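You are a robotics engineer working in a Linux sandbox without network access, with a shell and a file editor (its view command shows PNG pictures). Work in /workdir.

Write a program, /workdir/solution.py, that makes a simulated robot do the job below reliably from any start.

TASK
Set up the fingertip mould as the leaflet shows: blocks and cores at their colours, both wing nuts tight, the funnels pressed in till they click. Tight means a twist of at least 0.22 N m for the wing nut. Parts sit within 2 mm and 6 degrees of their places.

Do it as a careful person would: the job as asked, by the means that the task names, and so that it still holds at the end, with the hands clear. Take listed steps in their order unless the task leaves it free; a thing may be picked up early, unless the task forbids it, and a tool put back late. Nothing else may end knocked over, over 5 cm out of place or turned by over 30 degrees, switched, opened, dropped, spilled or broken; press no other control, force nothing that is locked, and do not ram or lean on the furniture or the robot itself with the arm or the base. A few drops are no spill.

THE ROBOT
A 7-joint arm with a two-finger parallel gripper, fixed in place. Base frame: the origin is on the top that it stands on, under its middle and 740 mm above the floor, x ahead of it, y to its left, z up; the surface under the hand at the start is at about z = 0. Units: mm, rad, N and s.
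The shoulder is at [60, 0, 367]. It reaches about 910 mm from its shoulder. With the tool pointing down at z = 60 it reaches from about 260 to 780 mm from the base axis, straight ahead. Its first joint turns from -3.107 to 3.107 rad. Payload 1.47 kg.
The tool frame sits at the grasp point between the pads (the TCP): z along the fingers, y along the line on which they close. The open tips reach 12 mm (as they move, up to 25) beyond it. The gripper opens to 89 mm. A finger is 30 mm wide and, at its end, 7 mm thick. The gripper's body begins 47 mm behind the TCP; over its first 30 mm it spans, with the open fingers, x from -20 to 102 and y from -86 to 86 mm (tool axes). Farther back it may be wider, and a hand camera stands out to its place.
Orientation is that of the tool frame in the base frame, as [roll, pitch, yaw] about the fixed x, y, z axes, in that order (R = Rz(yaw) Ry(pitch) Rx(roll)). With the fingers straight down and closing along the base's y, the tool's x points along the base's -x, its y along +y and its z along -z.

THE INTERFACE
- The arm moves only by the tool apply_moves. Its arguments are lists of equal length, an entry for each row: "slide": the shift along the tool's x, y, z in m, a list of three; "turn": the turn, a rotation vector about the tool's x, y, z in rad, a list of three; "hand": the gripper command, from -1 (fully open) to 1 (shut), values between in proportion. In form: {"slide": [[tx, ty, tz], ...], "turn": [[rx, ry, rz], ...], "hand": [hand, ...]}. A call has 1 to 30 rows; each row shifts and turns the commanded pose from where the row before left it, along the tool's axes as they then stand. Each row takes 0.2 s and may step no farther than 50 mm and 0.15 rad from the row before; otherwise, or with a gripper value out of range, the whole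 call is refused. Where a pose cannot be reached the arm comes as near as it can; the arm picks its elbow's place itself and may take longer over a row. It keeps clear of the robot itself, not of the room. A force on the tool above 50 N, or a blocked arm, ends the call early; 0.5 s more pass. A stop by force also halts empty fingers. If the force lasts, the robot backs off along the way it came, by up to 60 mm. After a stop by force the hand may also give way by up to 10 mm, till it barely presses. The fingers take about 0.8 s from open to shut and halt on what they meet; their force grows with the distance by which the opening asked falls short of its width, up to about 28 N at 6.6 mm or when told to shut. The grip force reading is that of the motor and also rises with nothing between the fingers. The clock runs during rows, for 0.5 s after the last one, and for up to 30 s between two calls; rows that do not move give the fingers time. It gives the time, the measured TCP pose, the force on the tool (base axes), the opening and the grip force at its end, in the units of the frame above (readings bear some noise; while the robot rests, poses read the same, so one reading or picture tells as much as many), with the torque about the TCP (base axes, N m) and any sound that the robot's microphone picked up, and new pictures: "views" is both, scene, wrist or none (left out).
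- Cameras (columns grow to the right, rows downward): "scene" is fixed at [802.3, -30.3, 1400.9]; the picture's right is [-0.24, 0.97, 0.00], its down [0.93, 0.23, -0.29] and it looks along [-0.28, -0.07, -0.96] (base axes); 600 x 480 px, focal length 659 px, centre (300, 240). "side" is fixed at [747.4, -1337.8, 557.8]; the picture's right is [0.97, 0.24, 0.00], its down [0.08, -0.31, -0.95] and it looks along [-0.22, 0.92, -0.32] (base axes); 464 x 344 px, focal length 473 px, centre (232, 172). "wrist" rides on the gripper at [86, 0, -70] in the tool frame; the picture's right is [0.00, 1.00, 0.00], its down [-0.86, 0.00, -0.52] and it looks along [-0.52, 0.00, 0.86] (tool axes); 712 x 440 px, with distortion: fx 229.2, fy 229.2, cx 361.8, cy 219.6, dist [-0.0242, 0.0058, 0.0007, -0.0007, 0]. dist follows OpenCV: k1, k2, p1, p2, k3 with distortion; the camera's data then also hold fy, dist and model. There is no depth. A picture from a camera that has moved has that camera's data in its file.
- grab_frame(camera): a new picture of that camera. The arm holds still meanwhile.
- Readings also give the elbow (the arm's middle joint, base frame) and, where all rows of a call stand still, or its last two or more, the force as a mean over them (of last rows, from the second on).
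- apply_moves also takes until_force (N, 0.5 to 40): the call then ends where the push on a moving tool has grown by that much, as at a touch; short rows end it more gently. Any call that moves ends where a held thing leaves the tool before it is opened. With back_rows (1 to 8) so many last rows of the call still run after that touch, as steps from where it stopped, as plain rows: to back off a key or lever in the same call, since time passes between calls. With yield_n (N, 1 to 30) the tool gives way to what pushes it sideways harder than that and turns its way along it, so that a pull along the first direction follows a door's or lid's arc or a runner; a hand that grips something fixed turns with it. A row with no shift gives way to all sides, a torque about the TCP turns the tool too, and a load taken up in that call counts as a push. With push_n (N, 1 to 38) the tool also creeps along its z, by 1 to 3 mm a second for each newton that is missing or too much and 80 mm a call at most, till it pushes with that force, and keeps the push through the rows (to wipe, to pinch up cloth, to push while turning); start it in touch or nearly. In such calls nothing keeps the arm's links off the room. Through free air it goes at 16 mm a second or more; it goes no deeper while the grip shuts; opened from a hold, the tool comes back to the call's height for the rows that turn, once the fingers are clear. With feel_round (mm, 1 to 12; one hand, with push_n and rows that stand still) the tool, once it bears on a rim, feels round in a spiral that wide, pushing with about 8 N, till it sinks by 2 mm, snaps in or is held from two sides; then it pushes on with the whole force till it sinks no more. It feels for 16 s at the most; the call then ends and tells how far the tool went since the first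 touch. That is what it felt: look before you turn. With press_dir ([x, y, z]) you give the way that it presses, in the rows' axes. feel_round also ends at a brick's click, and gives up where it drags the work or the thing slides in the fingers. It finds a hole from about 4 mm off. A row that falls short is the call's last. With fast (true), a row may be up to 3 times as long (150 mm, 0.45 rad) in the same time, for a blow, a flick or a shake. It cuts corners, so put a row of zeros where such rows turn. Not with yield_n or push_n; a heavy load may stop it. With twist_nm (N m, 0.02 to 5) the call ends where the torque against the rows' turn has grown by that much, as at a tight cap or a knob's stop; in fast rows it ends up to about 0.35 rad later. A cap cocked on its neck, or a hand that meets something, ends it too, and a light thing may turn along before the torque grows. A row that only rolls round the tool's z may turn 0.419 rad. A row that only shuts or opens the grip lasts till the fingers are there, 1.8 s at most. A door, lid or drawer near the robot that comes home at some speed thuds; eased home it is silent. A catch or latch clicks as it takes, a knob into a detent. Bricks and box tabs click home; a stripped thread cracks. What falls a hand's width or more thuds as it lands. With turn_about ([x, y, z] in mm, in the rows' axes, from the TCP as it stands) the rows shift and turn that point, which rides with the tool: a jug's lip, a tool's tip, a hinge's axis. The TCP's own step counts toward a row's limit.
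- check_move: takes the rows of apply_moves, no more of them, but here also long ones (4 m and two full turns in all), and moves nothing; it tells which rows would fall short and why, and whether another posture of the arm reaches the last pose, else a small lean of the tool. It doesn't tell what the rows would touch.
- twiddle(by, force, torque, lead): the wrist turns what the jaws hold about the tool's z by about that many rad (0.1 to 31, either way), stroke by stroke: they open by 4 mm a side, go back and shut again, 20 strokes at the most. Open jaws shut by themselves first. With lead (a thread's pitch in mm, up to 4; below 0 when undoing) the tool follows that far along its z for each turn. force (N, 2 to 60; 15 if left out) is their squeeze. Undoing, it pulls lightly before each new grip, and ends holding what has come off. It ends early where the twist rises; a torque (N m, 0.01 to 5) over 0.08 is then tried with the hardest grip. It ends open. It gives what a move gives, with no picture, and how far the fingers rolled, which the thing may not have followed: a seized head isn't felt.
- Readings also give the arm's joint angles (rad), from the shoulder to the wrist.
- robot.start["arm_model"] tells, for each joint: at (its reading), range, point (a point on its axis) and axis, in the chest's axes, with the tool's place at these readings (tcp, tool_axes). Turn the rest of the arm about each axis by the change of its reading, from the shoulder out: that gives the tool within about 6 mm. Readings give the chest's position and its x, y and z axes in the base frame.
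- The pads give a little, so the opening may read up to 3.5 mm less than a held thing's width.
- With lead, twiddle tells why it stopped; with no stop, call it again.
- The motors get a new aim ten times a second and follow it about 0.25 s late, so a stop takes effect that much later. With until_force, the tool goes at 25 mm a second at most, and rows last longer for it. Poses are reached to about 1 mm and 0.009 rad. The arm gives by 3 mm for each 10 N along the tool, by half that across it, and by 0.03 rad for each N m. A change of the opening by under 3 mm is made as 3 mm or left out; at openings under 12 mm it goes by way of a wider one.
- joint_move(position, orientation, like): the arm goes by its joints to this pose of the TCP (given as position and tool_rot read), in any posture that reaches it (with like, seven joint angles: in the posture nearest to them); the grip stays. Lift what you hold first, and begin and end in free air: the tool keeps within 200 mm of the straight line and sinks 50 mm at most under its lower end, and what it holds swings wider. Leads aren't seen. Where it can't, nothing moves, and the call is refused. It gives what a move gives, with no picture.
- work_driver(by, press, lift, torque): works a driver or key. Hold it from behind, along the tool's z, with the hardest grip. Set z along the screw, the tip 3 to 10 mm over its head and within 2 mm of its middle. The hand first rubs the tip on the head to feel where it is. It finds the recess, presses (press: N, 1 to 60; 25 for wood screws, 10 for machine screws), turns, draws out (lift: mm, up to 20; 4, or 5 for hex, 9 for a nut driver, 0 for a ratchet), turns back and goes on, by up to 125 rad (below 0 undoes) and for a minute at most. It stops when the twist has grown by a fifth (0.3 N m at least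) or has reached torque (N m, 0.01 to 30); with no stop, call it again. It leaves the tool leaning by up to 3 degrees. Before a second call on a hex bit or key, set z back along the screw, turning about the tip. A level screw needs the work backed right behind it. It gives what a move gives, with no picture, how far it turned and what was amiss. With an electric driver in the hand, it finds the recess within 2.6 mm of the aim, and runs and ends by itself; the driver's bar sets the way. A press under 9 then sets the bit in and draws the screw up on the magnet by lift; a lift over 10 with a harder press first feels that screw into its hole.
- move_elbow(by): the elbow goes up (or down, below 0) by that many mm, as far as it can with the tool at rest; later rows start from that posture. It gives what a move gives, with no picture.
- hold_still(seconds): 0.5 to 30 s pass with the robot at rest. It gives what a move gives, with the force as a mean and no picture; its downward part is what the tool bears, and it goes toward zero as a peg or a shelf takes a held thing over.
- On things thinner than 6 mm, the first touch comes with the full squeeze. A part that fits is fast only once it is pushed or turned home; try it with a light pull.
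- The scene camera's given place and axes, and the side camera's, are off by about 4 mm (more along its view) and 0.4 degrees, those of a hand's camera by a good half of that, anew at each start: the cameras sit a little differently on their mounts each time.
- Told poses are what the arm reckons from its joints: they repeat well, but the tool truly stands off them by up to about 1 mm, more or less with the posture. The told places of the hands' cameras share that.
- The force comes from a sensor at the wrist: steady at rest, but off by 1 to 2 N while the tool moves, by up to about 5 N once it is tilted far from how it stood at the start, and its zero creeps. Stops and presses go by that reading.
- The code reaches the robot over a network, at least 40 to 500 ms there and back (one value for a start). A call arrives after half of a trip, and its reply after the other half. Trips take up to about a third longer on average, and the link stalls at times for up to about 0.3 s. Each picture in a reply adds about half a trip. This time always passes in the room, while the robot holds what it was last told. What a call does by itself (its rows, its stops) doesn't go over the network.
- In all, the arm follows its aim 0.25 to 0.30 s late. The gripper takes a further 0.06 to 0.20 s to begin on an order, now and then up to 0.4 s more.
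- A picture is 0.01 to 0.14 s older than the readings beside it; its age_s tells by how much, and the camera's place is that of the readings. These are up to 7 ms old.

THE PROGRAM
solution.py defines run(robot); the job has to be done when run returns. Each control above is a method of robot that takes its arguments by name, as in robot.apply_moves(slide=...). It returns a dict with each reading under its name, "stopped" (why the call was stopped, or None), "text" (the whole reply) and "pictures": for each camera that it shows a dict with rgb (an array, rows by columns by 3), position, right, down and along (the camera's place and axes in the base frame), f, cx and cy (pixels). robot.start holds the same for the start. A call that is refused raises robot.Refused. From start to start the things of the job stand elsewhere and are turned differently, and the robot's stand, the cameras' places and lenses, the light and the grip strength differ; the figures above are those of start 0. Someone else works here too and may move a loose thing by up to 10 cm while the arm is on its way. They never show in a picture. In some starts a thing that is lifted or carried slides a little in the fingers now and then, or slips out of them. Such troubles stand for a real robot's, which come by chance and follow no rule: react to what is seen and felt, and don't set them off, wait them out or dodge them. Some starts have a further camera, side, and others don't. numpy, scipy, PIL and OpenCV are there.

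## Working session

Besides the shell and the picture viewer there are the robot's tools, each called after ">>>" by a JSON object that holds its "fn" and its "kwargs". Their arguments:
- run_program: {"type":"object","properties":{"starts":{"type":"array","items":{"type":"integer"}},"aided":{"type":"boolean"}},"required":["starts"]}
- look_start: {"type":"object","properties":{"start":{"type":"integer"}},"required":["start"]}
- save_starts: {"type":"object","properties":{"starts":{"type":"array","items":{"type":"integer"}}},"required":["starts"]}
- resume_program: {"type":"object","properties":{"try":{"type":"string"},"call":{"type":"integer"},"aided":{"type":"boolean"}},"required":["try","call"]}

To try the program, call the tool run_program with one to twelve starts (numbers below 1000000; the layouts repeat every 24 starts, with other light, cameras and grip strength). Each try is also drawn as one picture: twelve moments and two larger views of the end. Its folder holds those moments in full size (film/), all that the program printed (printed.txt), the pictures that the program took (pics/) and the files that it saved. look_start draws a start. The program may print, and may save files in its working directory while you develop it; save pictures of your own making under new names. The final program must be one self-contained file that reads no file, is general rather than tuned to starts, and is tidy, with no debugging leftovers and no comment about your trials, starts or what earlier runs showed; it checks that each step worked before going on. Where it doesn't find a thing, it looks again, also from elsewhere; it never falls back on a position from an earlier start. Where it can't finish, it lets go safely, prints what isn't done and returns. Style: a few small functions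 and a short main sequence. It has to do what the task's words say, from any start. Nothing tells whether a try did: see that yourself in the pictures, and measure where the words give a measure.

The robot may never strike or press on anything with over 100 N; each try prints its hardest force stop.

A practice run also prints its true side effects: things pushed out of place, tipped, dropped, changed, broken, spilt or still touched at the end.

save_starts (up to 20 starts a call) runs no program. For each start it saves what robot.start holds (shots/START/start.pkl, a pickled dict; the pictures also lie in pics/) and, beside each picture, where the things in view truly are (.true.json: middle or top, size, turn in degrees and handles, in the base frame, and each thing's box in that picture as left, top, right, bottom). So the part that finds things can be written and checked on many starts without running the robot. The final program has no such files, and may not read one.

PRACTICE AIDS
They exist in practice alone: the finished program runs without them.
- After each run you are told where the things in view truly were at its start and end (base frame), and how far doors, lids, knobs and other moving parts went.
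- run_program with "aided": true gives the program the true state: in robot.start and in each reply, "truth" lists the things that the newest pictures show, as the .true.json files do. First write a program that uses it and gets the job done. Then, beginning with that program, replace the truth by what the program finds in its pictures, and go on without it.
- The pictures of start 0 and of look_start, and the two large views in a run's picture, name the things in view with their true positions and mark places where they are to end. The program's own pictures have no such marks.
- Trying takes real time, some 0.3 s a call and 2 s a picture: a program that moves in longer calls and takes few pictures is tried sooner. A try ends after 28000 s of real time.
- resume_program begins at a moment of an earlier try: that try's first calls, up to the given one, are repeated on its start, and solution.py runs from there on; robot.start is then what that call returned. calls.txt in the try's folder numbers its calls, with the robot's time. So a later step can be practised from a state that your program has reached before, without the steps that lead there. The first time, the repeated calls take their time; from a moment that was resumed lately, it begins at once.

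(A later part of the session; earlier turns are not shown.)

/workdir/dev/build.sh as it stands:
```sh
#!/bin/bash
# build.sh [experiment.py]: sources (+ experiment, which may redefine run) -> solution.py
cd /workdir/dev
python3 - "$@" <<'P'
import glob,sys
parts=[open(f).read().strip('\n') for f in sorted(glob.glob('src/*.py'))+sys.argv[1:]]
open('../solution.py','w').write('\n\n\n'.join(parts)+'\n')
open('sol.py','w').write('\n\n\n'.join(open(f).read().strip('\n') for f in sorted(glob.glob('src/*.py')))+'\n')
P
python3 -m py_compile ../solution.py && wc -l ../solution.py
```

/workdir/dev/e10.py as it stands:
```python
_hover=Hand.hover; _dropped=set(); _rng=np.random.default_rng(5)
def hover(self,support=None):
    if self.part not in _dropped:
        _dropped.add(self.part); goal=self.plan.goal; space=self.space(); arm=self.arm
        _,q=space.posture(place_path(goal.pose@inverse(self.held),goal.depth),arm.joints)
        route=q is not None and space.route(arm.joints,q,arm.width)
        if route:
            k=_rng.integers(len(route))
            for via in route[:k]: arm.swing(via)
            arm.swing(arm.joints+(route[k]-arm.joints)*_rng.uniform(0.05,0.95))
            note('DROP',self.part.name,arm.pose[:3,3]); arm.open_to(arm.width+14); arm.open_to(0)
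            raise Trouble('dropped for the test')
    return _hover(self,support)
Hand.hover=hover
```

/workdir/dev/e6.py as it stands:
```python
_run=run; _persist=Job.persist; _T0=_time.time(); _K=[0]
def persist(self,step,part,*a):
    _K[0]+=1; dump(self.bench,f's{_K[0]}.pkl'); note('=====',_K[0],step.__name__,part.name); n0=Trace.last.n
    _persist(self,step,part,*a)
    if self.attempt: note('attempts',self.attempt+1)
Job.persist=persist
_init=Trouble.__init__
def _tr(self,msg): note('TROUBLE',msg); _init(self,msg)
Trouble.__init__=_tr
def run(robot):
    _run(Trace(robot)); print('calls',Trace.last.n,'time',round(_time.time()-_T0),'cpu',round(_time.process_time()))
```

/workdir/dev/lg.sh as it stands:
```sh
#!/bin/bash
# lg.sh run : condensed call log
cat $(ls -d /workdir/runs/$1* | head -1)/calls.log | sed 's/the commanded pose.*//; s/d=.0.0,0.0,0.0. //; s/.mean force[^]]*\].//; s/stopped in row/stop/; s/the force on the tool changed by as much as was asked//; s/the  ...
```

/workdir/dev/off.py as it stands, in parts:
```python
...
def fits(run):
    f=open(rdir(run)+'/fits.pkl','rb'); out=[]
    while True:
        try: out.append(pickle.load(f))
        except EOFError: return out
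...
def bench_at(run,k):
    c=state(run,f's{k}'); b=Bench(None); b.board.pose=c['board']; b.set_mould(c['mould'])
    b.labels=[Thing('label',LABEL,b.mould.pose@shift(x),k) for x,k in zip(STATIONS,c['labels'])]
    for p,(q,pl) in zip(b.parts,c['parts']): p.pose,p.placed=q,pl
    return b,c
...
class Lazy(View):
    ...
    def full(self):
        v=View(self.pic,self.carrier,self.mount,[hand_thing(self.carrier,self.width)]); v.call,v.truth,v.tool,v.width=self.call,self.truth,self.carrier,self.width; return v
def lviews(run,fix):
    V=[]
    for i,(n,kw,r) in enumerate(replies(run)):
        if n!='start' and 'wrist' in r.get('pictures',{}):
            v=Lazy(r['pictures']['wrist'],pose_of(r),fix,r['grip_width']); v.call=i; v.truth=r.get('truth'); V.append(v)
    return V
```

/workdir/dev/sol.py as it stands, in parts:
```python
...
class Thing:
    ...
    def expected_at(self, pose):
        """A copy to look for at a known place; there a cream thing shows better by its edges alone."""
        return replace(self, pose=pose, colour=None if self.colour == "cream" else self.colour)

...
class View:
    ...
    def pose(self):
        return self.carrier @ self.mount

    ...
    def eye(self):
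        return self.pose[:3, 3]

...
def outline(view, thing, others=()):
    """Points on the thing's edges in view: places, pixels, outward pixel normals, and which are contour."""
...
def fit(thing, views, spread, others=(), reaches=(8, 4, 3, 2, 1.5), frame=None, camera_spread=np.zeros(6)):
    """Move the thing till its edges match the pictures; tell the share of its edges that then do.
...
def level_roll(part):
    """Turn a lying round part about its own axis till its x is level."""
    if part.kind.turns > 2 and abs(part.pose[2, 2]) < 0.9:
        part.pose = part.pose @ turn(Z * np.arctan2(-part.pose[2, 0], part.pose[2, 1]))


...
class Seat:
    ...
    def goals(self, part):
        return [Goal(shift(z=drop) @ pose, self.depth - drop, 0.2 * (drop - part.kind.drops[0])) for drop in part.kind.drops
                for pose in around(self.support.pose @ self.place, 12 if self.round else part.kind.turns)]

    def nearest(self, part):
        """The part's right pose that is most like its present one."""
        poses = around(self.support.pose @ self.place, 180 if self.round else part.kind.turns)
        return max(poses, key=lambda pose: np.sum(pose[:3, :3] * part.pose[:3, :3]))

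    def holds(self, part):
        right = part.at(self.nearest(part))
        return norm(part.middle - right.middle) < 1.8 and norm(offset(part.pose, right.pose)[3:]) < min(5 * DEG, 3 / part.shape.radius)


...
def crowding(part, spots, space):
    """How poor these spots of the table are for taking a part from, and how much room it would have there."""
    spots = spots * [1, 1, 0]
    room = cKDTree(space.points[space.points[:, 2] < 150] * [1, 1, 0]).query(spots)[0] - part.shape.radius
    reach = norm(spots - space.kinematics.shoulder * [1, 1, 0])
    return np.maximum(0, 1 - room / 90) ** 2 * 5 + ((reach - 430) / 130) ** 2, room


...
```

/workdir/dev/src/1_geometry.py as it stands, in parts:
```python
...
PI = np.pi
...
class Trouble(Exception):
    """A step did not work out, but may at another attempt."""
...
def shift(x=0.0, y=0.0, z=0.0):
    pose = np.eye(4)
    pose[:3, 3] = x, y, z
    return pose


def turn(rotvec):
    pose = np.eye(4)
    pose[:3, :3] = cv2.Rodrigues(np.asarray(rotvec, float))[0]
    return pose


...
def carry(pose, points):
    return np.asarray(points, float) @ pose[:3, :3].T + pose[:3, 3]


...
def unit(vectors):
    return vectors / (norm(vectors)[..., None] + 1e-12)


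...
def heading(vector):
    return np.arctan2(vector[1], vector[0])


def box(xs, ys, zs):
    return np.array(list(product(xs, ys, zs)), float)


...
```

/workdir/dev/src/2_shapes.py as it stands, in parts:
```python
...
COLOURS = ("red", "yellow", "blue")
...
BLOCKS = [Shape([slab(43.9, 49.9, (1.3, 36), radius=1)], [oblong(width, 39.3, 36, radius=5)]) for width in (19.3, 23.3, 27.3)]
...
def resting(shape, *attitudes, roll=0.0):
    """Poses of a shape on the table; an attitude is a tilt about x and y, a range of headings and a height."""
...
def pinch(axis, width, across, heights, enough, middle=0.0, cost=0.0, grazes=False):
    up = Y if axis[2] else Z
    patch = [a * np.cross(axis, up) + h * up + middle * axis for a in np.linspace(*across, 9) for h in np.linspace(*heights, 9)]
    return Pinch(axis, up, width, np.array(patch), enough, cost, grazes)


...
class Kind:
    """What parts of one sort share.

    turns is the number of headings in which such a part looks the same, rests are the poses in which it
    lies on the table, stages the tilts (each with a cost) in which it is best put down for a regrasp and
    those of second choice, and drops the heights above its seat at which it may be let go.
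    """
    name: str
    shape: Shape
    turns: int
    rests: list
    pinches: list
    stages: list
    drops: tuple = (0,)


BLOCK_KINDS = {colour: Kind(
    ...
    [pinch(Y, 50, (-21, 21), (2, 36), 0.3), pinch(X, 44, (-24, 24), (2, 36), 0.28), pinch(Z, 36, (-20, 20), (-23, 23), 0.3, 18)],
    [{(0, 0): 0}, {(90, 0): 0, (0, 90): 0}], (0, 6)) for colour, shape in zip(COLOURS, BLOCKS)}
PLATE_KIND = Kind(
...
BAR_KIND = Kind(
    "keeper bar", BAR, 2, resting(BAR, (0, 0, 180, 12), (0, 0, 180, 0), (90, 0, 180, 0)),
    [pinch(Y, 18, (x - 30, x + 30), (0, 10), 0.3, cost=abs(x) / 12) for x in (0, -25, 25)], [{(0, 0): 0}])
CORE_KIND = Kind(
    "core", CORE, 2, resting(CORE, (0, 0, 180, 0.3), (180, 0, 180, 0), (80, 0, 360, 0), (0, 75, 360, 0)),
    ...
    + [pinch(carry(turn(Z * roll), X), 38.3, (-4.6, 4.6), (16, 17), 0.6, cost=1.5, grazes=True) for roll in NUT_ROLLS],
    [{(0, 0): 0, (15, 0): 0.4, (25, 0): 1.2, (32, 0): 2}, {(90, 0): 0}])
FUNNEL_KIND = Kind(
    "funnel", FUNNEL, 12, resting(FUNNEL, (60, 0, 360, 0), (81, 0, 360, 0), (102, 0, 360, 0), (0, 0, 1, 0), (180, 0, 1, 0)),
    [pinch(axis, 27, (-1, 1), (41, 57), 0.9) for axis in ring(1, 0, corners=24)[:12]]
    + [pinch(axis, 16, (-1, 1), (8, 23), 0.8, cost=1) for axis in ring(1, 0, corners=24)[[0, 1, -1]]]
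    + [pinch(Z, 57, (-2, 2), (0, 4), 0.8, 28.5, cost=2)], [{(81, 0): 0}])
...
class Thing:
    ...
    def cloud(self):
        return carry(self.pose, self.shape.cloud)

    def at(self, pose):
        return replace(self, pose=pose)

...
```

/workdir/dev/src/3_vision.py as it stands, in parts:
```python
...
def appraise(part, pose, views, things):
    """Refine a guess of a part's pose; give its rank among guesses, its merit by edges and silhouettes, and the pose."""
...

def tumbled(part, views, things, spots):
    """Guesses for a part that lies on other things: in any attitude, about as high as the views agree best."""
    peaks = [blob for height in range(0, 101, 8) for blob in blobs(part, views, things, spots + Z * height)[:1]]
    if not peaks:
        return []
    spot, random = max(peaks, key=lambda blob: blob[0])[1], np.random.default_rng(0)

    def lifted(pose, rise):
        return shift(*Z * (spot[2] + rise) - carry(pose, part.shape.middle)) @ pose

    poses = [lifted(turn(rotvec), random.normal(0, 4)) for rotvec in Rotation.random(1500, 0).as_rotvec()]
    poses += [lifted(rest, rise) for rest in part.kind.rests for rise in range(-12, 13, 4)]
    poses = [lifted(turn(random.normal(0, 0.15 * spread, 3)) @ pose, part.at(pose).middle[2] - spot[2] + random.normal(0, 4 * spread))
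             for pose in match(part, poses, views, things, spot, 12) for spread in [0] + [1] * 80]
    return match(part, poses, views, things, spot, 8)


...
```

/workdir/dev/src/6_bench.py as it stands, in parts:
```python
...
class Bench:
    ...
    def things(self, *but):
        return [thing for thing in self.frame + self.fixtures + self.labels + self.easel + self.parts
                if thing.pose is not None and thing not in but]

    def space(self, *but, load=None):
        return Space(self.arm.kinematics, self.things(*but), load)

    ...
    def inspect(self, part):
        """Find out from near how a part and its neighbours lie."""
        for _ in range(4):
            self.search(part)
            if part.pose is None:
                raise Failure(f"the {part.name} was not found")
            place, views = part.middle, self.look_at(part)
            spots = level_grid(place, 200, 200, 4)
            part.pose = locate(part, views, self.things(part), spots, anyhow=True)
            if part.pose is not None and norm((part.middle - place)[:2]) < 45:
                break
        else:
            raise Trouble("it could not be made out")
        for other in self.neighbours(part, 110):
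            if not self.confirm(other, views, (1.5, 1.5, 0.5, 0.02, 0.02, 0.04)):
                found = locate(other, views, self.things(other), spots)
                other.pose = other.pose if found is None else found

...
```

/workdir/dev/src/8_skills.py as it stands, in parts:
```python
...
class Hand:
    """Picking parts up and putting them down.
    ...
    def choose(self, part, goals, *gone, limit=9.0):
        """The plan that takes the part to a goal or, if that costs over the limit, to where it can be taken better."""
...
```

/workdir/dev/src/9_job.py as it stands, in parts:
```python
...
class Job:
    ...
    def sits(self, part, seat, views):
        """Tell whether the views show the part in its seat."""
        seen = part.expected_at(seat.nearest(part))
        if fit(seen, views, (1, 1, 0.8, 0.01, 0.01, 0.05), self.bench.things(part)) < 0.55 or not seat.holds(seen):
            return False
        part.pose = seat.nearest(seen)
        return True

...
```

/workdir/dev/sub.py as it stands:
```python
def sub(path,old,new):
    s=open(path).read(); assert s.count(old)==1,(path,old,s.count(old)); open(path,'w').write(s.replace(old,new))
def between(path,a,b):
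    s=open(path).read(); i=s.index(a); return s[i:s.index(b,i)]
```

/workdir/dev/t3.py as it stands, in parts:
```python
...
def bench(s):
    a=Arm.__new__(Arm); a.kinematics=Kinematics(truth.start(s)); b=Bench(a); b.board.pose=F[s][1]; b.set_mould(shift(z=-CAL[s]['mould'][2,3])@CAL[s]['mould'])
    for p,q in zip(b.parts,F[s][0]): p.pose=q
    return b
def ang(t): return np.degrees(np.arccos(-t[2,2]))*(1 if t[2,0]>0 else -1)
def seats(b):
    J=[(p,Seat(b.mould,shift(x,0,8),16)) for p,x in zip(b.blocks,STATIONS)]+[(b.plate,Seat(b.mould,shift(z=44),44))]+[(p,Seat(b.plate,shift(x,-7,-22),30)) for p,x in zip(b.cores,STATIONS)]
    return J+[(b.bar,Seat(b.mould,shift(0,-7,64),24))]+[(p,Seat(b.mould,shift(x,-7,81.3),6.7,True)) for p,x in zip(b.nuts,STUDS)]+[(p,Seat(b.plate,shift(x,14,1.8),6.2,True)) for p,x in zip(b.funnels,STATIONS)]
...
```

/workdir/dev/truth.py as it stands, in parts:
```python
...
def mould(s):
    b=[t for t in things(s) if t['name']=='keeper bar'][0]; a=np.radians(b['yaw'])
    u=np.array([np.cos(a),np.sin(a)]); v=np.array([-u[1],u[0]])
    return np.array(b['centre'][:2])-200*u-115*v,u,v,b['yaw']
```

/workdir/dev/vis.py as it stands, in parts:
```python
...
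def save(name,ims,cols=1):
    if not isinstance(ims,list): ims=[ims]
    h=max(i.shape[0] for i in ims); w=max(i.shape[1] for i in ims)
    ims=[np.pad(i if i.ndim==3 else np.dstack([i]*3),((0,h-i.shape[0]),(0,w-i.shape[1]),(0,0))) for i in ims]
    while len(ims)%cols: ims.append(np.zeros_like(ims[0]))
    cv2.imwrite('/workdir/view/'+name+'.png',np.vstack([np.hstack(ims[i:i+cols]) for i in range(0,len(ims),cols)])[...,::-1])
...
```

```bash
cd /workdir/dev; python3 - <<'E'
from sub import *
p='src/2_shapes.py'
sub(p,"""    [pinch(Y, 18, (x - 30, x + 30), (0, 10), 0.3, cost=abs(x) / 12) for x in (0, -25, 25)], [{(0, 0): 0}])""",
"""    [pinch(Y, 18, (x - 30, x + 30), (0, 10), 0.3, cost=abs(x) / 12) for x in (0, -25, 25)]
    + [pinch(Z, 10, (-30, 30), (-9, 9), 0.2, 5)], [{(0, 0): 0}, {(57, 0): 0}])""")
E
./build.sh; cat > t17.py <<'E'
"planner from every rest attitude"
from t3 import *
def fall(p,pose):
    rest=max(p.kind.rests,key=lambda r:r[2,:3]@pose[2,:3]-(1 if p.kind is FUNNEL_KIND and 20<np.degrees(np.arccos(r[2,2]))<160 and abs(np.degrees(np.arccos(r[2,2]))-81)>5 else 0))
    if p.kind is BAR_KIND and abs(pose[2,2])>0.5: rest=p.kind.rests[60]
    p.pose=pose; level_roll(p); up=p.pose[:3,:3]@rest[2,:3]; ax=np.cross(up,Z); m=p.middle
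    p.pose=shift(*m)@turn(unit(ax)*np.arccos(np.clip(up[2],-1,1)))@shift(*-m)@p.pose; p.pose=shift(z=-p.cloud[:,2].min())@p.pose
def case(a):
    s,i,att,roll,yaw=a
    b=bench(s); h=Hand(b.arm,b); J=seats(b)
    for p,seat in J[:i]: p.pose=seat.support.pose@seat.place; p.placed=True
    p,seat=J[i]; p.pose=None
    for q,_ in J[i+1:]: q.pose=None
    spots=carry(b.mould.pose,box(np.arange(-400,401,20),np.arange(-250,-79,20),[0]))*[1,1,0]
    c,_=crowding(p,spots,b.space()); p.pose=shift(*spots[c.argmin()])@turn(Z*yaw)@resting(p.shape,(*att,1,0),roll=roll)[0]; o=''
    for k in range(6):
        level_roll(p); goals=seat.goals(p); pl=h.choose(p,goals,limit=9+2*k)
        if pl is None: o+=' NONE'; break
        direct=pl.goal in goals
        o+=f' {"" if direct else "s"}{pl.cost:.1f}({ang(p.pose@pl.grasp):.0f},{ang(pl.goal.pose@pl.grasp):.0f},w{pl.width})'+('' if direct else f'>{np.degrees(np.arccos(np.clip(pl.goal.pose[2,2],-1,1))):.0f}')
        if direct: break
        fall(p,pl.goal.pose)
    else: o+=' LOOP'
    print(s,p.name,att,round(roll,1),yaw,o,flush=True)
A={0:[(90,0),(0,90),(180,0)],3:[(0,0)],4:[(0,0),(180,0),(80,0),(0,75)],7:[(0,0),(90,0)],8:[(0,0),(90,0),(118,0),(180,0)],10:[(81,0),(0,0),(180,0)]}
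if __name__=='__main__':
    which=[int(a) for a in sys.argv[1:]] or A
    Pool(2).map(case,[(s,i,att,0,yaw) for i in which for att in A[i] for s,yaw in((0,0.3),(9,2.0),(13,4.4))],1)
E
time python3 t17.py
```

```text
1766 ../solution.py
9 red block (90, 0) 0 2.0  4.4(60,-30,w44)
0 red block (90, 0) 0 0.3  4.1(-30,60,w44)
13 red block (90, 0) 0 4.4  4.3(-30,60,w44)
0 red block (0, 90) 0 0.3  5.5(-38,52,w50)
9 red block (0, 90) 0 2.0  4.5(-38,52,w50)
13 red block (0, 90) 0 4.4  4.4(-38,53,w50)
9 red block (180, 0) 0 2.0  s2.2(60,-30,w44)>90 5.0(45,-45,w44)
0 red block (180, 0) 0 0.3  s2.3(60,-30,w44)>90 4.4(-30,60,w44)
0 core plate (0, 0) 0 0.3  4.7(-0,-0,w54)
9 core plate (0, 0) 0 2.0  5.5(-0,0,w54)
13 core plate (0, 0) 0 4.4  4.7(-0,-0,w54)
13 red block (180, 0) 0 4.4  s2.2(60,-30,w44)>90 1.5(nan,-0,w50)
0 red core (0, 0) 0 0.3  0.1(-0,-0,w30)
13 red core (0, 0) 0 4.4  0.1(-0,-0,w30)
9 red core (0, 0) 0 2.0  0.5(-8,-7,w30)
0 red core (180, 0) 0 0.3  s7.9(-45,60,w7)>75 1.9(-15,60,w18)
9 red core (180, 0) 0 2.0  s7.4(-45,60,w7)>75 0.5(-8,-7,w30)
0 red core (80, 0) 0 0.3  2.9(-20,60,w30)
9 red core (80, 0) 0 2.0  3.2(-35,45,w30)
13 red core (80, 0) 0 4.4  2.7(-20,60,w30)
0 red core (0, 75) 0 0.3  1.7(-23,52,w18)
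9 red core (0, 75) 0 2.0  1.7(-30,45,w18)
13 red core (0, 75) 0 4.4  1.9(-15,60,w18)
0 keeper bar (0, 0) 0 0.3  2.5(-0,0,w18)
9 keeper bar (0, 0) 0 2.0  3.6(-0,0,w18)
13 keeper bar (0, 0) 0 4.4  2.5(-0,-0,w18)
13 red core (180, 0) 0 4.4  s7.5(-45,60,w7)>75 1.9(-15,60,w18)
0 keeper bar (90, 0) 0 0.3  s3.9(-0,-33,w10)>57 2.5(0,0,w18)
9 keeper bar (90, 0) 0 2.0  s3.9(-0,-33,w10)>57 3.6(-0,0,w18)
0 wing nut (0, 0) 0 0.3  0.4(-0,0,w39.2)
13 keeper bar (90, 0) 0 4.4  s3.9(-0,-33,w10)>57 2.5(-0,-0,w18)
13 wing nut (0, 0) 0 4.4  0.4(-0,-0,w39.2)
9 wing nut (0, 0) 0 2.0  0.6(-0,-0,w39.2)
0 wing nut (90, 0) 0 0.3  4.7(-30,60,w39.2)
13 wing nut (90, 0) 0 4.4  5.1(-30,60,w39.2)
9 wing nut (90, 0) 0 2.0  4.8(-30,60,w39.2)
9 wing nut (118, 0) 0 2.0  s9.4(58,-35,w39.2)>25 0.6(0,-0,w39.2)
0 wing nut (118, 0) 0 0.3  s9.5(58,-35,w39.2)>25 0.4(-0,0,w39.2)
13 wing nut (118, 0) 0 4.4  s10.2(58,-28,w39.2)>32 0.4(0,-0,w39.2)
0 wing nut (180, 0) 0 0.3  NONE
9 wing nut (180, 0) 0 2.0  NONE
0 funnel (81, 0) 0 0.3  2.2(-21,60,w27)
9 funnel (81, 0) 0 2.0  2.3(-21,60,w27)
13 wing nut (180, 0) 0 4.4  NONE
13 funnel (81, 0) 0 4.4  2.6(-21,60,w27)
0 funnel (0, 0) 0 0.3  0.3(-0,-0,w27)
9 funnel (0, 0) 0 2.0  0.5(-8,-7,w27)
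13 funnel (0, 0) 0 4.4  0.3(-0,-0,w27)
9 funnel (180, 0) 0 2.0  s5.3(60,-39,w16)>81 2.4(-21,60,w27)
0 funnel (180, 0) 0 0.3  s5.3(60,-39,w16)>81 2.4(-21,60,w27)
13 funnel (180, 0) 0 4.4  s5.3(60,-39,w16)>81 0.3(nan,-0,w27)/workdir/dev/t3.py:11: RuntimeWarning: invalid value encountered in arccos
  def ang(t): return np.degrees(np.arccos(-t[2,2]))*(1 if t[2,0]>0 else -1)

real	1m49.464s
user	3m20.720s
sys	0m0.187s
```

```bash
cd /workdir/dev; python3 - <<'E'
from sub import *
p='src/2_shapes.py'
sub(p,"(32, 0): 2}, {(90, 0): 0}])","(32, 0): 2}, {(90, 0): 0}, {(140, 0): 0}])")
sub(p,"""    lies on the table, stages the tilts (each with a cost) in which it is best put down for a regrasp and
    those of second choice, and drops the heights above its seat at which it may be let go.
""","""    lies on the table, stages the tilts (each with a cost) in which it is best put down for a regrasp and
    those of later choice, drops the heights above its seat at which it may be let go, and twins the
    turns after which it has nearly the same outline.
""")
sub(p,"""    drops: tuple = (0,)
""","""    drops: tuple = (0,)
    twins: tuple = ()
""")
sub(p,"""    [{(0, 0): 0}, {(90, 0): 0, (0, 90): 0}], (0, 6)) for colour, shape in zip(COLOURS, BLOCKS)}""",
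"""    [{(0, 0): 0}, {(90, 0): 0, (0, 90): 0}], (0, 6), (shift(z=37.3) @ turn(X * PI),)) for colour, shape in zip(COLOURS, BLOCKS)}""")
E
./build.sh; sed -i "s/if p.kind is BAR_KIND and/if p.kind is NUT_KIND and -.9<pose[2,2]<-.6: rest=resting(NUT,(118,0,1,0))[0]\n    if p.kind is BAR_KIND and/" t17.py; time python3 t17.py 8 2>&1 | grep "180, 0"
cat > t9.py <<'E'
from off import *
import re
for run in sys.argv[1:]:
  R=None
  for k in (1,2,3):
    b,c=bench_at(run,k+1)
    if R is None: R=lviews(run,c['fix'])
    v=[v for v in R if v.call<=c['call']][-1].full(); p=b.blocks[k-1]; out=[]
    for fl in (np.eye(4),p.kind.twins[0]):
        s=p.at(p.pose@fl); m=fit(s,[v],(1,1,.8,.01,.01,.05),b.things(p)); n=len(outline(v,s,b.things(p))[0]); out.append((round(m,2),n,round(m+.35*np.log(n+1),2)))
    print(run,p.name,out,round(out[0][2]-out[1][2],2))
E
python3 t9.py 047_start40 047_start44 047_start33 047_start26 044_start28 044_start39 044_start41 044_start42 044_start43 044_start45 044_start46 044_start47
```

```text
1768 ../solution.py
9 wing nut (180, 0) 0 2.0  s4.8(-8,33,w39.2)>140 s11.8(51,-36,w39.2)>32 0.6(0,-0,w39.2)
0 wing nut (180, 0) 0 0.3  s4.9(-8,33,w39.2)>140 s9.6(58,-35,w39.2)>25 0.4(0,0,w39.2)
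13 wing nut (180, 0) 0 4.4  s4.9(-8,33,w39.2)>140 s10.5(51,-36,w39.2)>32 0.4(-0,-0,w39.2)
047_start40 red block [(0.65, 156, np.float64(2.42)), (0.95, 107, np.float64(2.58))] -0.16
047_start40 yellow block [(0.92, 133, np.float64(2.64)), (0.91, 95, np.float64(2.51))] 0.13
047_start40 blue block [(0.79, 138, np.float64(2.51)), (0.68, 95, np.float64(2.27))] 0.24
047_start44 red block [(0.99, 168, np.float64(2.78)), (0.98, 113, np.float64(2.64))] 0.14
047_start44 yellow block [(0.95, 182, np.float64(2.78)), (0.95, 120, np.float64(2.62))] 0.16
047_start44 blue block [(0.93, 185, np.float64(2.76)), (0.85, 121, np.float64(2.53))] 0.23
047_start33 red block [(0.95, 133, np.float64(2.67)), (0.93, 98, np.float64(2.54))] 0.13
047_start33 yellow block [(0.97, 164, np.float64(2.76)), (0.94, 107, np.float64(2.58))] 0.18
047_start33 blue block [(0.99, 176, np.float64(2.8)), (0.97, 111, np.float64(2.62))] 0.18
047_start26 red block [(0.99, 167, np.float64(2.79)), (1.0, 114, np.float64(2.66))] 0.13
047_start26 yellow block [(0.94, 177, np.float64(2.75)), (0.89, 118, np.float64(2.57))] 0.18
047_start26 blue block [(0.98, 121, np.float64(2.66)), (0.97, 74, np.float64(2.48))] 0.18
044_start28 red block [(0.98, 180, np.float64(2.79)), (0.97, 121, np.float64(2.65))] 0.14
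044_start28 yellow block [(0.97, 176, np.float64(2.78)), (0.95, 114, np.float64(2.61))] 0.17
044_start28 blue block [(0.96, 188, np.float64(2.8)), (0.95, 120, np.float64(2.63))] 0.17
044_start39 red block [(0.98, 165, np.float64(2.77)), (0.98, 112, np.float64(2.64))] 0.13
044_start39 yellow block [(0.94, 170, np.float64(2.73)), (0.89, 112, np.float64(2.55))] 0.18
044_start39 blue block [(0.96, 186, np.float64(2.79)), (0.94, 120, np.float64(2.62))] 0.17
044_start41 red block [(0.98, 172, np.float64(2.79)), (0.97, 117, np.float64(2.64))] 0.15
044_start41 yellow block [(0.92, 168, np.float64(2.71)), (0.88, 112, np.float64(2.53))] 0.18
044_start41 blue block [(0.99, 168, np.float64(2.78)), (0.98, 109, np.float64(2.63))] 0.15
044_start42 red block [(0.98, 176, np.float64(2.79)), (0.97, 118, np.float64(2.64))] 0.15
044_start42 yellow block [(0.97, 167, np.float64(2.77)), (0.94, 110, np.float64(2.59))] 0.18
044_start42 blue block [(0.96, 177, np.float64(2.78)), (0.93, 116, np.float64(2.6))] 0.18
044_start43 red block [(0.97, 164, np.float64(2.76)), (0.96, 111, np.float64(2.61))] 0.15
044_start43 yellow block [(1.0, 159, np.float64(2.77)), (1.0, 108, np.float64(2.64))] 0.13
044_start43 blue block [(0.98, 184, np.float64(2.81)), (0.96, 120, np.float64(2.64))] 0.17
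044_start45 red block [(0.97, 172, np.float64(2.77)), (0.97, 117, np.float64(2.64))] 0.13
044_start45 yellow block [(0.98, 167, np.float64(2.77)), (0.98, 109, np.float64(2.63))] 0.14
044_start45 blue block [(0.95, 173, np.float64(2.76)), (0.93, 113, np.float64(2.59))] 0.17
044_start46 red block [(0.98, 178, np.float64(2.8)), (0.97, 120, np.float64(2.65))] 0.15
044_start46 yellow block [(0.93, 182, np.float64(2.75)), (0.9, 120, np.float64(2.58))] 0.17
044_start46 blue block [(0.98, 186, np.float64(2.81)), (0.97, 120, np.float64(2.65))] 0.16
044_start47 red block [(0.98, 179, np.float64(2.8)), (0.98, 120, np.float64(2.66))] 0.14
044_start47 yellow block [(0.93, 182, np.float64(2.75)), (0.89, 120, np.float64(2.57))] 0.18
044_start47 blue block [(0.97, 177, np.float64(2.79)), (0.96, 116, np.float64(2.62))] 0.17
real	1m14.503s
user	2m4.540s
sys	0m0.090s
```

```bash
cd /workdir/dev; python3 - <<'E'
from sub import *
sub('src/3_vision.py','''def tumbled(part''','''def likeliest(part, views, things):
    """Of the part's pose and those in which it has the same outline, the one that suits the views best."""
    twins = [part.pose @ twin for twin in part.kind.twins]
    return max([part.pose, *twins], key=lambda pose: appraise(part, pose, views, things)[0]) if twins else part.pose


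def tumbled(part''')
sub('src/6_bench.py','''            raise Trouble("it could not be made out")
''','''            raise Trouble("it could not be made out")
        part.pose = likeliest(part, views, self.things(part))
''')
sub('src/9_job.py','''        seen = part.expected_at(seat.nearest(part))
        if fit(seen, views, (1, 1, 0.8, 0.01, 0.01, 0.05), self.bench.things(part)) < 0.55 or not seat.holds(seen):
            return False
''','''        seen, others = part.expected_at(seat.nearest(part)), self.bench.things(part)
        if fit(seen, views, (1, 1, 0.8, 0.01, 0.01, 0.05), others) < 0.55 or not seat.holds(seen.at(likeliest(seen, views, others))):
            return False
''')
E
./build.sh; cat > t9.py <<'E'
from off import *
for run in sys.argv[1:]:
  R=None; o=[]
  for k in (1,2,3):
    b,c=bench_at(run,k+1)
    if R is None: R=lviews(run,c['fix'])
    v=[v for v in R if v.call<=c['call']][-1].full(); p=b.blocks[k-1]; T=b.things(p)
    o.append(round(appraise(p,p.pose,[v],T)[0]-appraise(p,p.pose@p.kind.twins[0],[v],T)[0],2))
    if k==3:
        for p in b.blocks[:2]: T=b.things(p); o.append(round(appraise(p,p.pose,[v],T)[0]-appraise(p,p.pose@p.kind.twins[0],[v],T)[0],2))
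  print(run,*o)
  if run=='047_start40':
    b,c=bench_at(run,1); p=b.blocks[0]
    for n,pose in [(n,q) for n,name,p0,q,m in fits(run) if name=='red block' and n==74]:
        V=[v.full() for v in R if v.call in(67,69,71)]; p.pose=pose; print(np.degrees(np.arccos(pose[2,2])),np.degrees(np.arccos(likeliest(p,V,b.things(p))[2,2])))
E
python3 t9.py 047_start40 047_start44 047_start33 047_start26 044_start28 044_start39 044_start41 044_start42 044_start43 044_start45 044_start46 044_start47
```

```text
1775 ../solution.py
047_start40 -0.17 0.17 0.23 -0.15 0.13
58.84645314469209 121.15354685530792
047_start44 0.14 0.17 0.19 0.16 0.15
047_start33 0.14 0.16 0.17 -0.0 0.15
047_start26 0.13 0.2 0.18 0.15 0.15
044_start28 0.14 0.16 0.15 0.16 0.17
044_start39 0.14 0.19 0.15 0.16 0.18
044_start41 0.14 0.17 0.16 0.15 0.18
044_start42 0.14 0.18 0.19 0.18 0.18
044_start43 0.15 0.13 0.15 0.23 0.17
044_start45 0.16 0.14 0.17 0.15 0.19
044_start46 0.14 0.18 0.15 0.14 0.18
044_start47 0.17 0.18 0.16 0.13 0.16
```

```bash
cd /workdir/dev; ./build.sh trace.py e6.py e10.py
```

```text
1854 ../solution.py
```

>>> {"fn": "run_program", "kwargs": {"starts": [40,44,33], "aided": true}}

```text
start 40: the program ran to its end; ended at 1985 s after 906 calls; force stops 0; side effects: none; picture: runs/048_start40/film.png
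truly, at the start (base frame, mm): cavity block middle [266.0, 34.0, 18.0], turned -169.0 degrees; finger core middle [436.0, 86.0, 21.0], turned -31.0 degrees; cavity block middle [192.0, 102.0, 18.0], turned -59.0 degrees; finger core middle [285.0, 182.0, 25.0], turned -45.0 degrees; cavity block middle [334.0, -69.0, 18.0], turned 111.0 degrees; finger core middle [392.0, 68.0, 25.0], turned 50.0 degrees; core plate middle [456.0, 145.0, 16.0], turned -45.0 degrees; keeper bar middle [739.0, -138.0, 17.0], turned -45.0 degrees; wing nut middle [615.0, -195.0, 8.0], turned 108.0 degrees; wing nut middle [503.0, -253.0, 9.0], turned 43.0 degrees; pouring funnel middle [687.0, -174.0, 11.0], turned -109.0 degrees; pouring funnel middle [725.0, -258.0, 36.0], turned -45.0 degrees; pouring funnel middle [773.0, -272.0, 11.0], turned -163.0 degrees; leaflet middle [713.0, 108.0, 133.0], turned -44.0 degrees
truly, at the end (base frame, mm): cavity block middle [473.0, -35.0, 26.0], turned 135.0 degrees; finger core middle [469.0, -40.0, 43.0], turned 135.0 degrees; cavity block middle [516.0, -78.0, 26.0], turned -45.0 degrees; finger core middle [511.0, -83.0, 43.0], turned -46.0 degrees; cavity block middle [559.0, -120.0, 26.0], turned -45.0 degrees; finger core middle [554.0, -125.0, 43.0], turned -45.0 degrees; core plate middle [516.0, -78.0, 48.0], turned -45.0 degrees; keeper bar middle [511.0, -83.0, 69.0], turned -45.0 degrees; wing nut middle [435.0, -6.0, 92.0], turned 135.0 degrees; wing nut middle [789.0, -137.0, 8.0], turned -132.0 degrees; pouring funnel middle [772.0, -248.0, 11.0], turned 65.0 degrees; pouring funnel middle [725.0, -258.0, 36.0], turned -45.0 degrees; pouring funnel middle [779.0, -278.0, 11.0], turned -164.0 degrees; leaflet middle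 [713.0, 108.0, 133.0], turned -44.0 degrees
red block: dropped for the test
yellow block: dropped for the test
blue block: dropped for the test
core plate: dropped for the test
red core: dropped for the test
yellow core: dropped for the test
blue core: dropped for the test
keeper bar: dropped for the test
wing nut: dropped for the test
wing nut: dropped for the test
wing nut: the fingers missed it
Stopped: gave up on the wing nut. Not done: fit nuts, fit funnels
calls 906 time 1856 cpu 416

start 44: the program ran to its end; ended at 766 s after 326 calls; force stops 0; side effects: none; picture: runs/048_start44/film.png
truly, at the start (base frame, mm): cavity block middle [162.0, 274.0, 18.0], turned -96.0 degrees; finger core middle [231.0, 209.0, 21.0], turned 60.0 degrees; cavity block middle [247.0, 461.0, 18.0], turned -84.0 degrees; finger core middle [490.0, 357.0, 21.0], turned -19.0 degrees; cavity block middle [159.0, 136.0, 18.0], turned 13.0 degrees; finger core middle [367.0, 365.0, 7.0], turned -93.0 degrees; core plate middle [425.0, 280.0, 16.0], turned -90.0 degrees; keeper bar middle [425.0, -120.0, 17.0], turned -90.0 degrees; wing nut middle [224.0, -218.0, 9.0], turned 168.0 degrees; pouring funnel middle [370.0, -116.0, 11.0], turned -10.0 degrees; pouring funnel middle [304.0, -156.0, 19.0], turned 174.0 degrees; pouring funnel middle [361.0, -326.0, 11.0], turned -116.0 degrees; leaflet middle [575.0, 81.0, 133.0], turned -91.0 degrees
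truly, at the end (base frame, mm): cavity block middle [310.0, 140.0, 26.0], turned -90.0 degrees; finger core middle [231.0, 209.0, 21.0], turned 60.0 degrees; cavity block middle [310.0, 80.0, 26.0], turned 90.0 degrees; finger core middle [490.0, 357.0, 21.0], turned -19.0 degrees; cavity block middle [310.0, 20.0, 26.0], turned 90.0 degrees; finger core middle [367.0, 365.0, 7.0], turned -93.0 degrees; core plate middle [392.0, 177.0, 12.0], turned -80.0 degrees; keeper bar middle [460.0, -114.0, 9.0], turned -86.0 degrees; wing nut middle [188.0, -86.0, 9.0], turned -98.0 degrees; wing nut middle [224.0, -218.0, 9.0], turned 168.0 degrees; pouring funnel middle [356.0, -118.0, 11.0], turned 145.0 degrees; pouring funnel middle [304.0, -156.0, 19.0], turned 174.0 degrees; pouring funnel middle [361.0, -326.0, 11.0], turned -116.0 degrees; leaflet middle [575.0, 81.0, 133.0], turned -91.0 degrees
red block: dropped for the test
yellow block: dropped for the test
blue block: dropped for the test
core plate: dropped for the test
core plate: there is no way to take it
core plate: there is no way to take it
core plate: there is no way to take it
core plate: there is no way to take it
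core plate: there is no way to take it
core plate: there is no way to take it
core plate: there is no way to take it
core plate: there is no way to take it
core plate: there is no way to take it
core plate: there is no way to take it
Stopped: gave up on the core plate. Not done: hang cores, lay bar, fit nuts, fit funnels
calls 326 time 855 cpu 256

start 33: the program ran to its end; ended at 2429 s after 1169 calls; force stops 0; side effects: none; picture: runs/048_start33/film.png
truly, at the start (base frame, mm): cavity block middle [191.0, 327.0, 18.0], turned -118.0 degrees; finger core middle [288.0, 269.0, 21.0], turned -107.0 degrees; cavity block middle [267.0, 388.0, 18.0], turned -95.0 degrees; finger core middle [387.0, 439.0, 21.0], turned -111.0 degrees; cavity block middle [171.0, 159.0, 18.0], turned -52.0 degrees; finger core middle [355.0, 352.0, 21.0], turned 105.0 degrees; core plate middle [425.0, 280.0, 16.0], turned -90.0 degrees; keeper bar middle [425.0, -120.0, 17.0], turned -90.0 degrees; wing nut middle [216.0, -133.0, 9.0], turned -46.0 degrees; wing nut middle [277.0, -342.0, 9.0], turned -11.0 degrees; pouring funnel middle [314.0, -73.0, 11.0], turned 90.0 degrees; pouring funnel middle [396.0, -193.0, 11.0], turned -8.0 degrees; pouring funnel middle [296.0, -285.0, 12.0], turned -80.0 degrees; leaflet middle [575.0, 110.0, 133.0], turned -93.0 degrees
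truly, at the end (base frame, mm): cavity block middle [310.0, 140.0, 26.0], turned -90.0 degrees; finger core middle [304.0, 140.0, 43.0], turned 90.0 degrees; cavity block middle [310.0, 80.0, 26.0], turned -90.0 degrees; finger core middle [304.0, 80.0, 43.0], turned 89.0 degrees; cavity block middle [310.0, 20.0, 26.0], turned 90.0 degrees; finger core middle [304.0, 20.0, 43.0], turned 90.0 degrees; core plate middle [311.0, 80.0, 48.0], turned -90.0 degrees; keeper bar middle [303.0, 80.0, 69.0], turned -90.0 degrees; wing nut middle [303.0, 188.0, 85.0], turned 95.0 degrees; wing nut middle [303.0, -28.0, 85.0], turned -73.0 degrees; pouring funnel middle [325.0, 20.0, 74.0], turned 53.0 degrees; pouring funnel middle [325.0, 80.0, 74.0], turned -94.0 degrees; pouring funnel middle [325.0, 140.0, 74.0], turned -93.0 degrees; leaflet middle [576.0, 110.0, 133.0], turned -93.0 degrees
red block: dropped for the test
yellow block: dropped for the test
blue block: the part slipped out of the fingers
blue block: dropped for the test
core plate: dropped for the test
red core: dropped for the test
yellow core: dropped for the test
blue core: dropped for the test
keeper bar: the part slipped out of the fingers
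wing nut: dropped for the test
wing nut: dropped for the test
wing nut: the part slipped out of the fingers
funnel: dropped for the test
funnel: dropped for the test
funnel: dropped for the test
The mould is set up.
calls 1169 time 2371 cpu 323
```

```bash
cd /workdir/dev; ./lg.sh 048_start40 > /tmp/l40; n=$(grep -n "===== .* put wing nut" /tmp/l40 | tail -1 | cut -d: -f1); tail -n +$n /tmp/l40 | grep "#\|stop" | grep -v "fit [^w]" | cut -c1-150 | head -90; ./lg.sh 048_start44 > /tmp/l44; n=$(grep -n "DROP core plate" /tmp/l44 | tail -1 | cut -d: -f1); tail -n +$n /tmp/l44 | grep "#\|stop" | grep -v "fit " | cut -c1-150 | head -24
```

```text
  # ===== 10 put wing nut
  # locate wing nut (([ 503.31, -253.07,    8.3 ]), 90)
  # plan wing nut 12 cost 4.7 w39.2 open55.2 rel49.2 lean -30,60 tcp[ 0.   22.26 17.8 ] 0.4s
  # fit wing nut 0.8 [-0.07  0.55  0.1 ] [ 0.1   0.17 -0.14]
  # fit wing nut 0.6 [ 0.04 -0.17 -0.5 ] [-0.01 -0.26  0.04]
  # DROP wing nut [ 593.8 -187.6  178.5]
  # TROUBLE dropped for the test
  # locate wing nut None
  # locate wing nut None
  # locate wing nut None
  # locate wing nut None
  # locate wing nut None
  # locate wing nut None
  # locate wing nut None
  # locate wing nut None
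  # locate wing nut None
  # locate wing nut None
  # locate wing nut None
  # locate wing nut (([ 816.98, -252.36,    8.3 ]), 90)
  # locate wing nut (([ 817.18, -251.72,    8.3 ]), 90)
  # plan wing nut 12 None 0.1s
  # plan wing nut 384 None 0.7s
  # plan wing nut 96 None 1.1s
  # plan wing nut 96 None 0.5s
  # plan wing nut 0 None 0.0s
  # plan wing nut 384 None 0.7s
  # plan wing nut 96 None 1.0s
  # plan wing nut 96 None 0.5s
  # plan wing nut 0 None 0.0s
  # plan wing nut 384 None 0.7s
  # plan wing nut 96 None 1.0s
  # plan wing nut 96 None 0.5s
  # locate wing nut (([ 816.28, -244.47,    8.3 ]), 90)
  # plan wing nut 12 None 0.1s
  # plan wing nut 384 None 0.7s
  # plan wing nut 96 None 1.1s
  # plan wing nut 96 None 0.6s
  # plan wing nut 0 None 0.0s
  # plan wing nut 384 None 0.6s
  # plan wing nut 96 None 1.0s
  # plan wing nut 96 None 0.5s
  # plan wing nut 0 None 0.0s
  # plan wing nut 384 None 0.7s
  # plan wing nut 96 None 1.0s
  # plan wing nut 96 None 0.5s
772 until_force=3.0 n=9 d=[-6.5,0,11.3] h=1.0 -> [817.3,-244.8,45.1] [-0.9,-0.1,0.6] [0.02,-0.15,0.02] 0.0 ["stop 9: ; 
  # locate wing nut (([ 840.  , -220.86,    8.3 ]), 90)
  # plan wing nut 12 None 0.1s
  # plan wing nut 384 None 0.7s
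  # plan wing nut 96 None 3.5s
  # plan wing nut 96 None 3.9s
  # plan wing nut 0 None 0.0s
  # plan wing nut 384 None 0.6s
  # plan wing nut 96 None 3.5s
  # plan wing nut 96 None 3.9s
789 until_force=3.0 n=9 d=[-9.2,0,9.2] h=1.0 -> [833.5,-221.1,44.2] [-1.1,-1.9,0.3] [0.21,-0.21,0.2] 0.0 ["stop 9: ; 
  # locate wing nut (([ 870.59, -207.52,    8.3 ]), 90)
  # plan wing nut 12 None 0.1s
  # plan wing nut 384 None 0.6s
  # plan wing nut 96 None 0.9s
  # plan wing nut 96 None 0.5s
  # locate wing nut (([ 869.02, -173.64,    8.3 ]), 90)
  # plan wing nut 12 None 0.1s
  # plan wing nut 384 None 0.7s
  # plan wing nut 96 None 1.0s
  # plan wing nut 96 None 0.5s
817 until_force=3.0 n=9 d=[-9.2,0,9.2] h=1.0 -> [862.9,-173.8,44.5] [-0.7,-1.9,0.3] [0.21,-0.22,0.2] 0.0 ["stop 9: ; 
  # locate wing nut (([ 855.06, -143.68,    8.3 ]), 90)
  # plan wing nut 12 None 0.1s
  # plan wing nut 384 None 0.7s
  # plan wing nut 96 None 1.1s
  # plan wing nut 96 None 0.6s
  # locate wing nut (([ 818.83, -144.05,    8.3 ]), 90)
  # plan wing nut 12 None 0.1s
  # plan wing nut 384 None 1.1s
  # plan wing nut 96 cost 8.6 w21.8 open37.8 rel31.8 lean 38,38 tcp[-5.11 23.09 10.9 ] 2.1s
  # fit wing nut 0.6 [-0.3  -0.13 -0.1 ] [0.02 0.1  0.09]
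  # TROUBLE the fingers missed it
  # locate wing nut (([ 822.49, -154.56,    7.38]), 118)
  # plan wing nut 12 None 0.1s
  # plan wing nut 384 None 0.8s
  # plan wing nut 96 None 1.6s
  # plan wing nut 96 None 1.3s
  # locate wing nut (([ 817.49, -153.5 ,    8.3 ]), 90)
  # plan wing nut 12 None 0.1s
  # plan wing nut 384 None 0.8s
  # plan wing nut 96 None 1.4s
  # plan wing nut 96 None 0.7s
  # locate wing nut (([ 822.26, -151.19,    8.3 ]), 90)
  # plan wing nut 12 None 0.1s
  # DROP core plate [408.1 189.4 110.8]
  # TROUBLE dropped for the test
  # locate core plate (([393.64, 177.26,  12.25]), 19)
  # locate keeper bar (([ 460.76, -114.85,    8.9 ]), 90)
  # plan core plate 1 None 1.8s
  # plan core plate 48 None 1.9s
  # locate core plate (([391.66, 176.9 ,  11.89]), 18)
  # plan core plate 1 None 1.8s
  # plan core plate 48 None 1.8s
  # TROUBLE there is no way to take it
  # locate core plate (([391.62, 176.96,  11.99]), 18)
  # plan core plate 1 None 1.9s
  # plan core plate 48 None 2.0s
  # TROUBLE there is no way to take it
  # locate core plate (([391.62, 176.9 ,  11.74]), 18)
  # plan core plate 1 None 1.6s
  # plan core plate 48 None 1.8s
  # TROUBLE there is no way to take it
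  # locate core plate (([391.64, 176.73,  12.13]), 18)
  # plan core plate 1 None 1.7s
  # plan core plate 48 None 2.0s
  # TROUBLE there is no way to take it
  # locate core plate (([391.46, 176.77,  11.35]), 18)
  # plan core plate 1 None 1.7s
```

```bash
cd /workdir/dev; cat > t9.py <<'E'
from off import *
ims=[]
for run,k in (('048_start40',10),('048_start44',4)):
    b,c=bench_at(run,k); V=lviews(run,c['fix'])[-3:]
    for v in V: ims.append(cv2.resize(v.full().rgb.astype(np.uint8),None,fx=.9,fy=.9))
    print([t for t in V[-1].truth if t['name'] in('core plate','wing nut')], b.mould.pose[:3,3], heading(b.mould.pose[:3,0]))
vis.save('a',[ims[i] for i in (0,3,1,4,2,5)],2)
E
python3 t9.py
```

```text
[{'name': 'core plate', 'centre': [516.0, -78.0, 48.0], 'size': [244.0, 54.0, 8.0], 'yaw': -45.0, 'tilt': 0, 'foot_top_z': [44.0, 52.0]}, {'name': 'wing nut', 'centre': [435.0, -6.0, 92.0], 'size': [40.0, 17.0, 22.0], 'yaw': 135.0, 'tilt': 0, 'foot_top_z': [81.0, 103.0]}, {'name': 'wing nut', 'centre': [821.0, -150.0, 8.0], 'size': [40.0, 17.0, 22.0], 'yaw': -131.0, 'tilt': 90, 'foot_top_z': [-6.0, 22.0]}] [516.262 -78.157   0.   ] -0.7862868418374815
[{'name': 'core plate', 'centre': [392.0, 177.0, 12.0], 'size': [244.0, 54.0, 8.0], 'yaw': -80.0, 'tilt': 18, 'foot_top_z': [0.0, 24.0]}, {'name': 'wing nut', 'centre': [188.0, -86.0, 9.0], 'size': [40.0, 17.0, 22.0], 'yaw': -98.0, 'tilt': 90, 'foot_top_z': [0.0, 17.0]}, {'name': 'wing nut', 'centre': [224.0, -218.0, 9.0], 'size': [40.0, 17.0, 22.0], 'yaw': 168.0, 'tilt': 90, 'foot_top_z': [0.0, 17.0]}] [309.989  79.99    0.   ] -1.5706616248964227
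```

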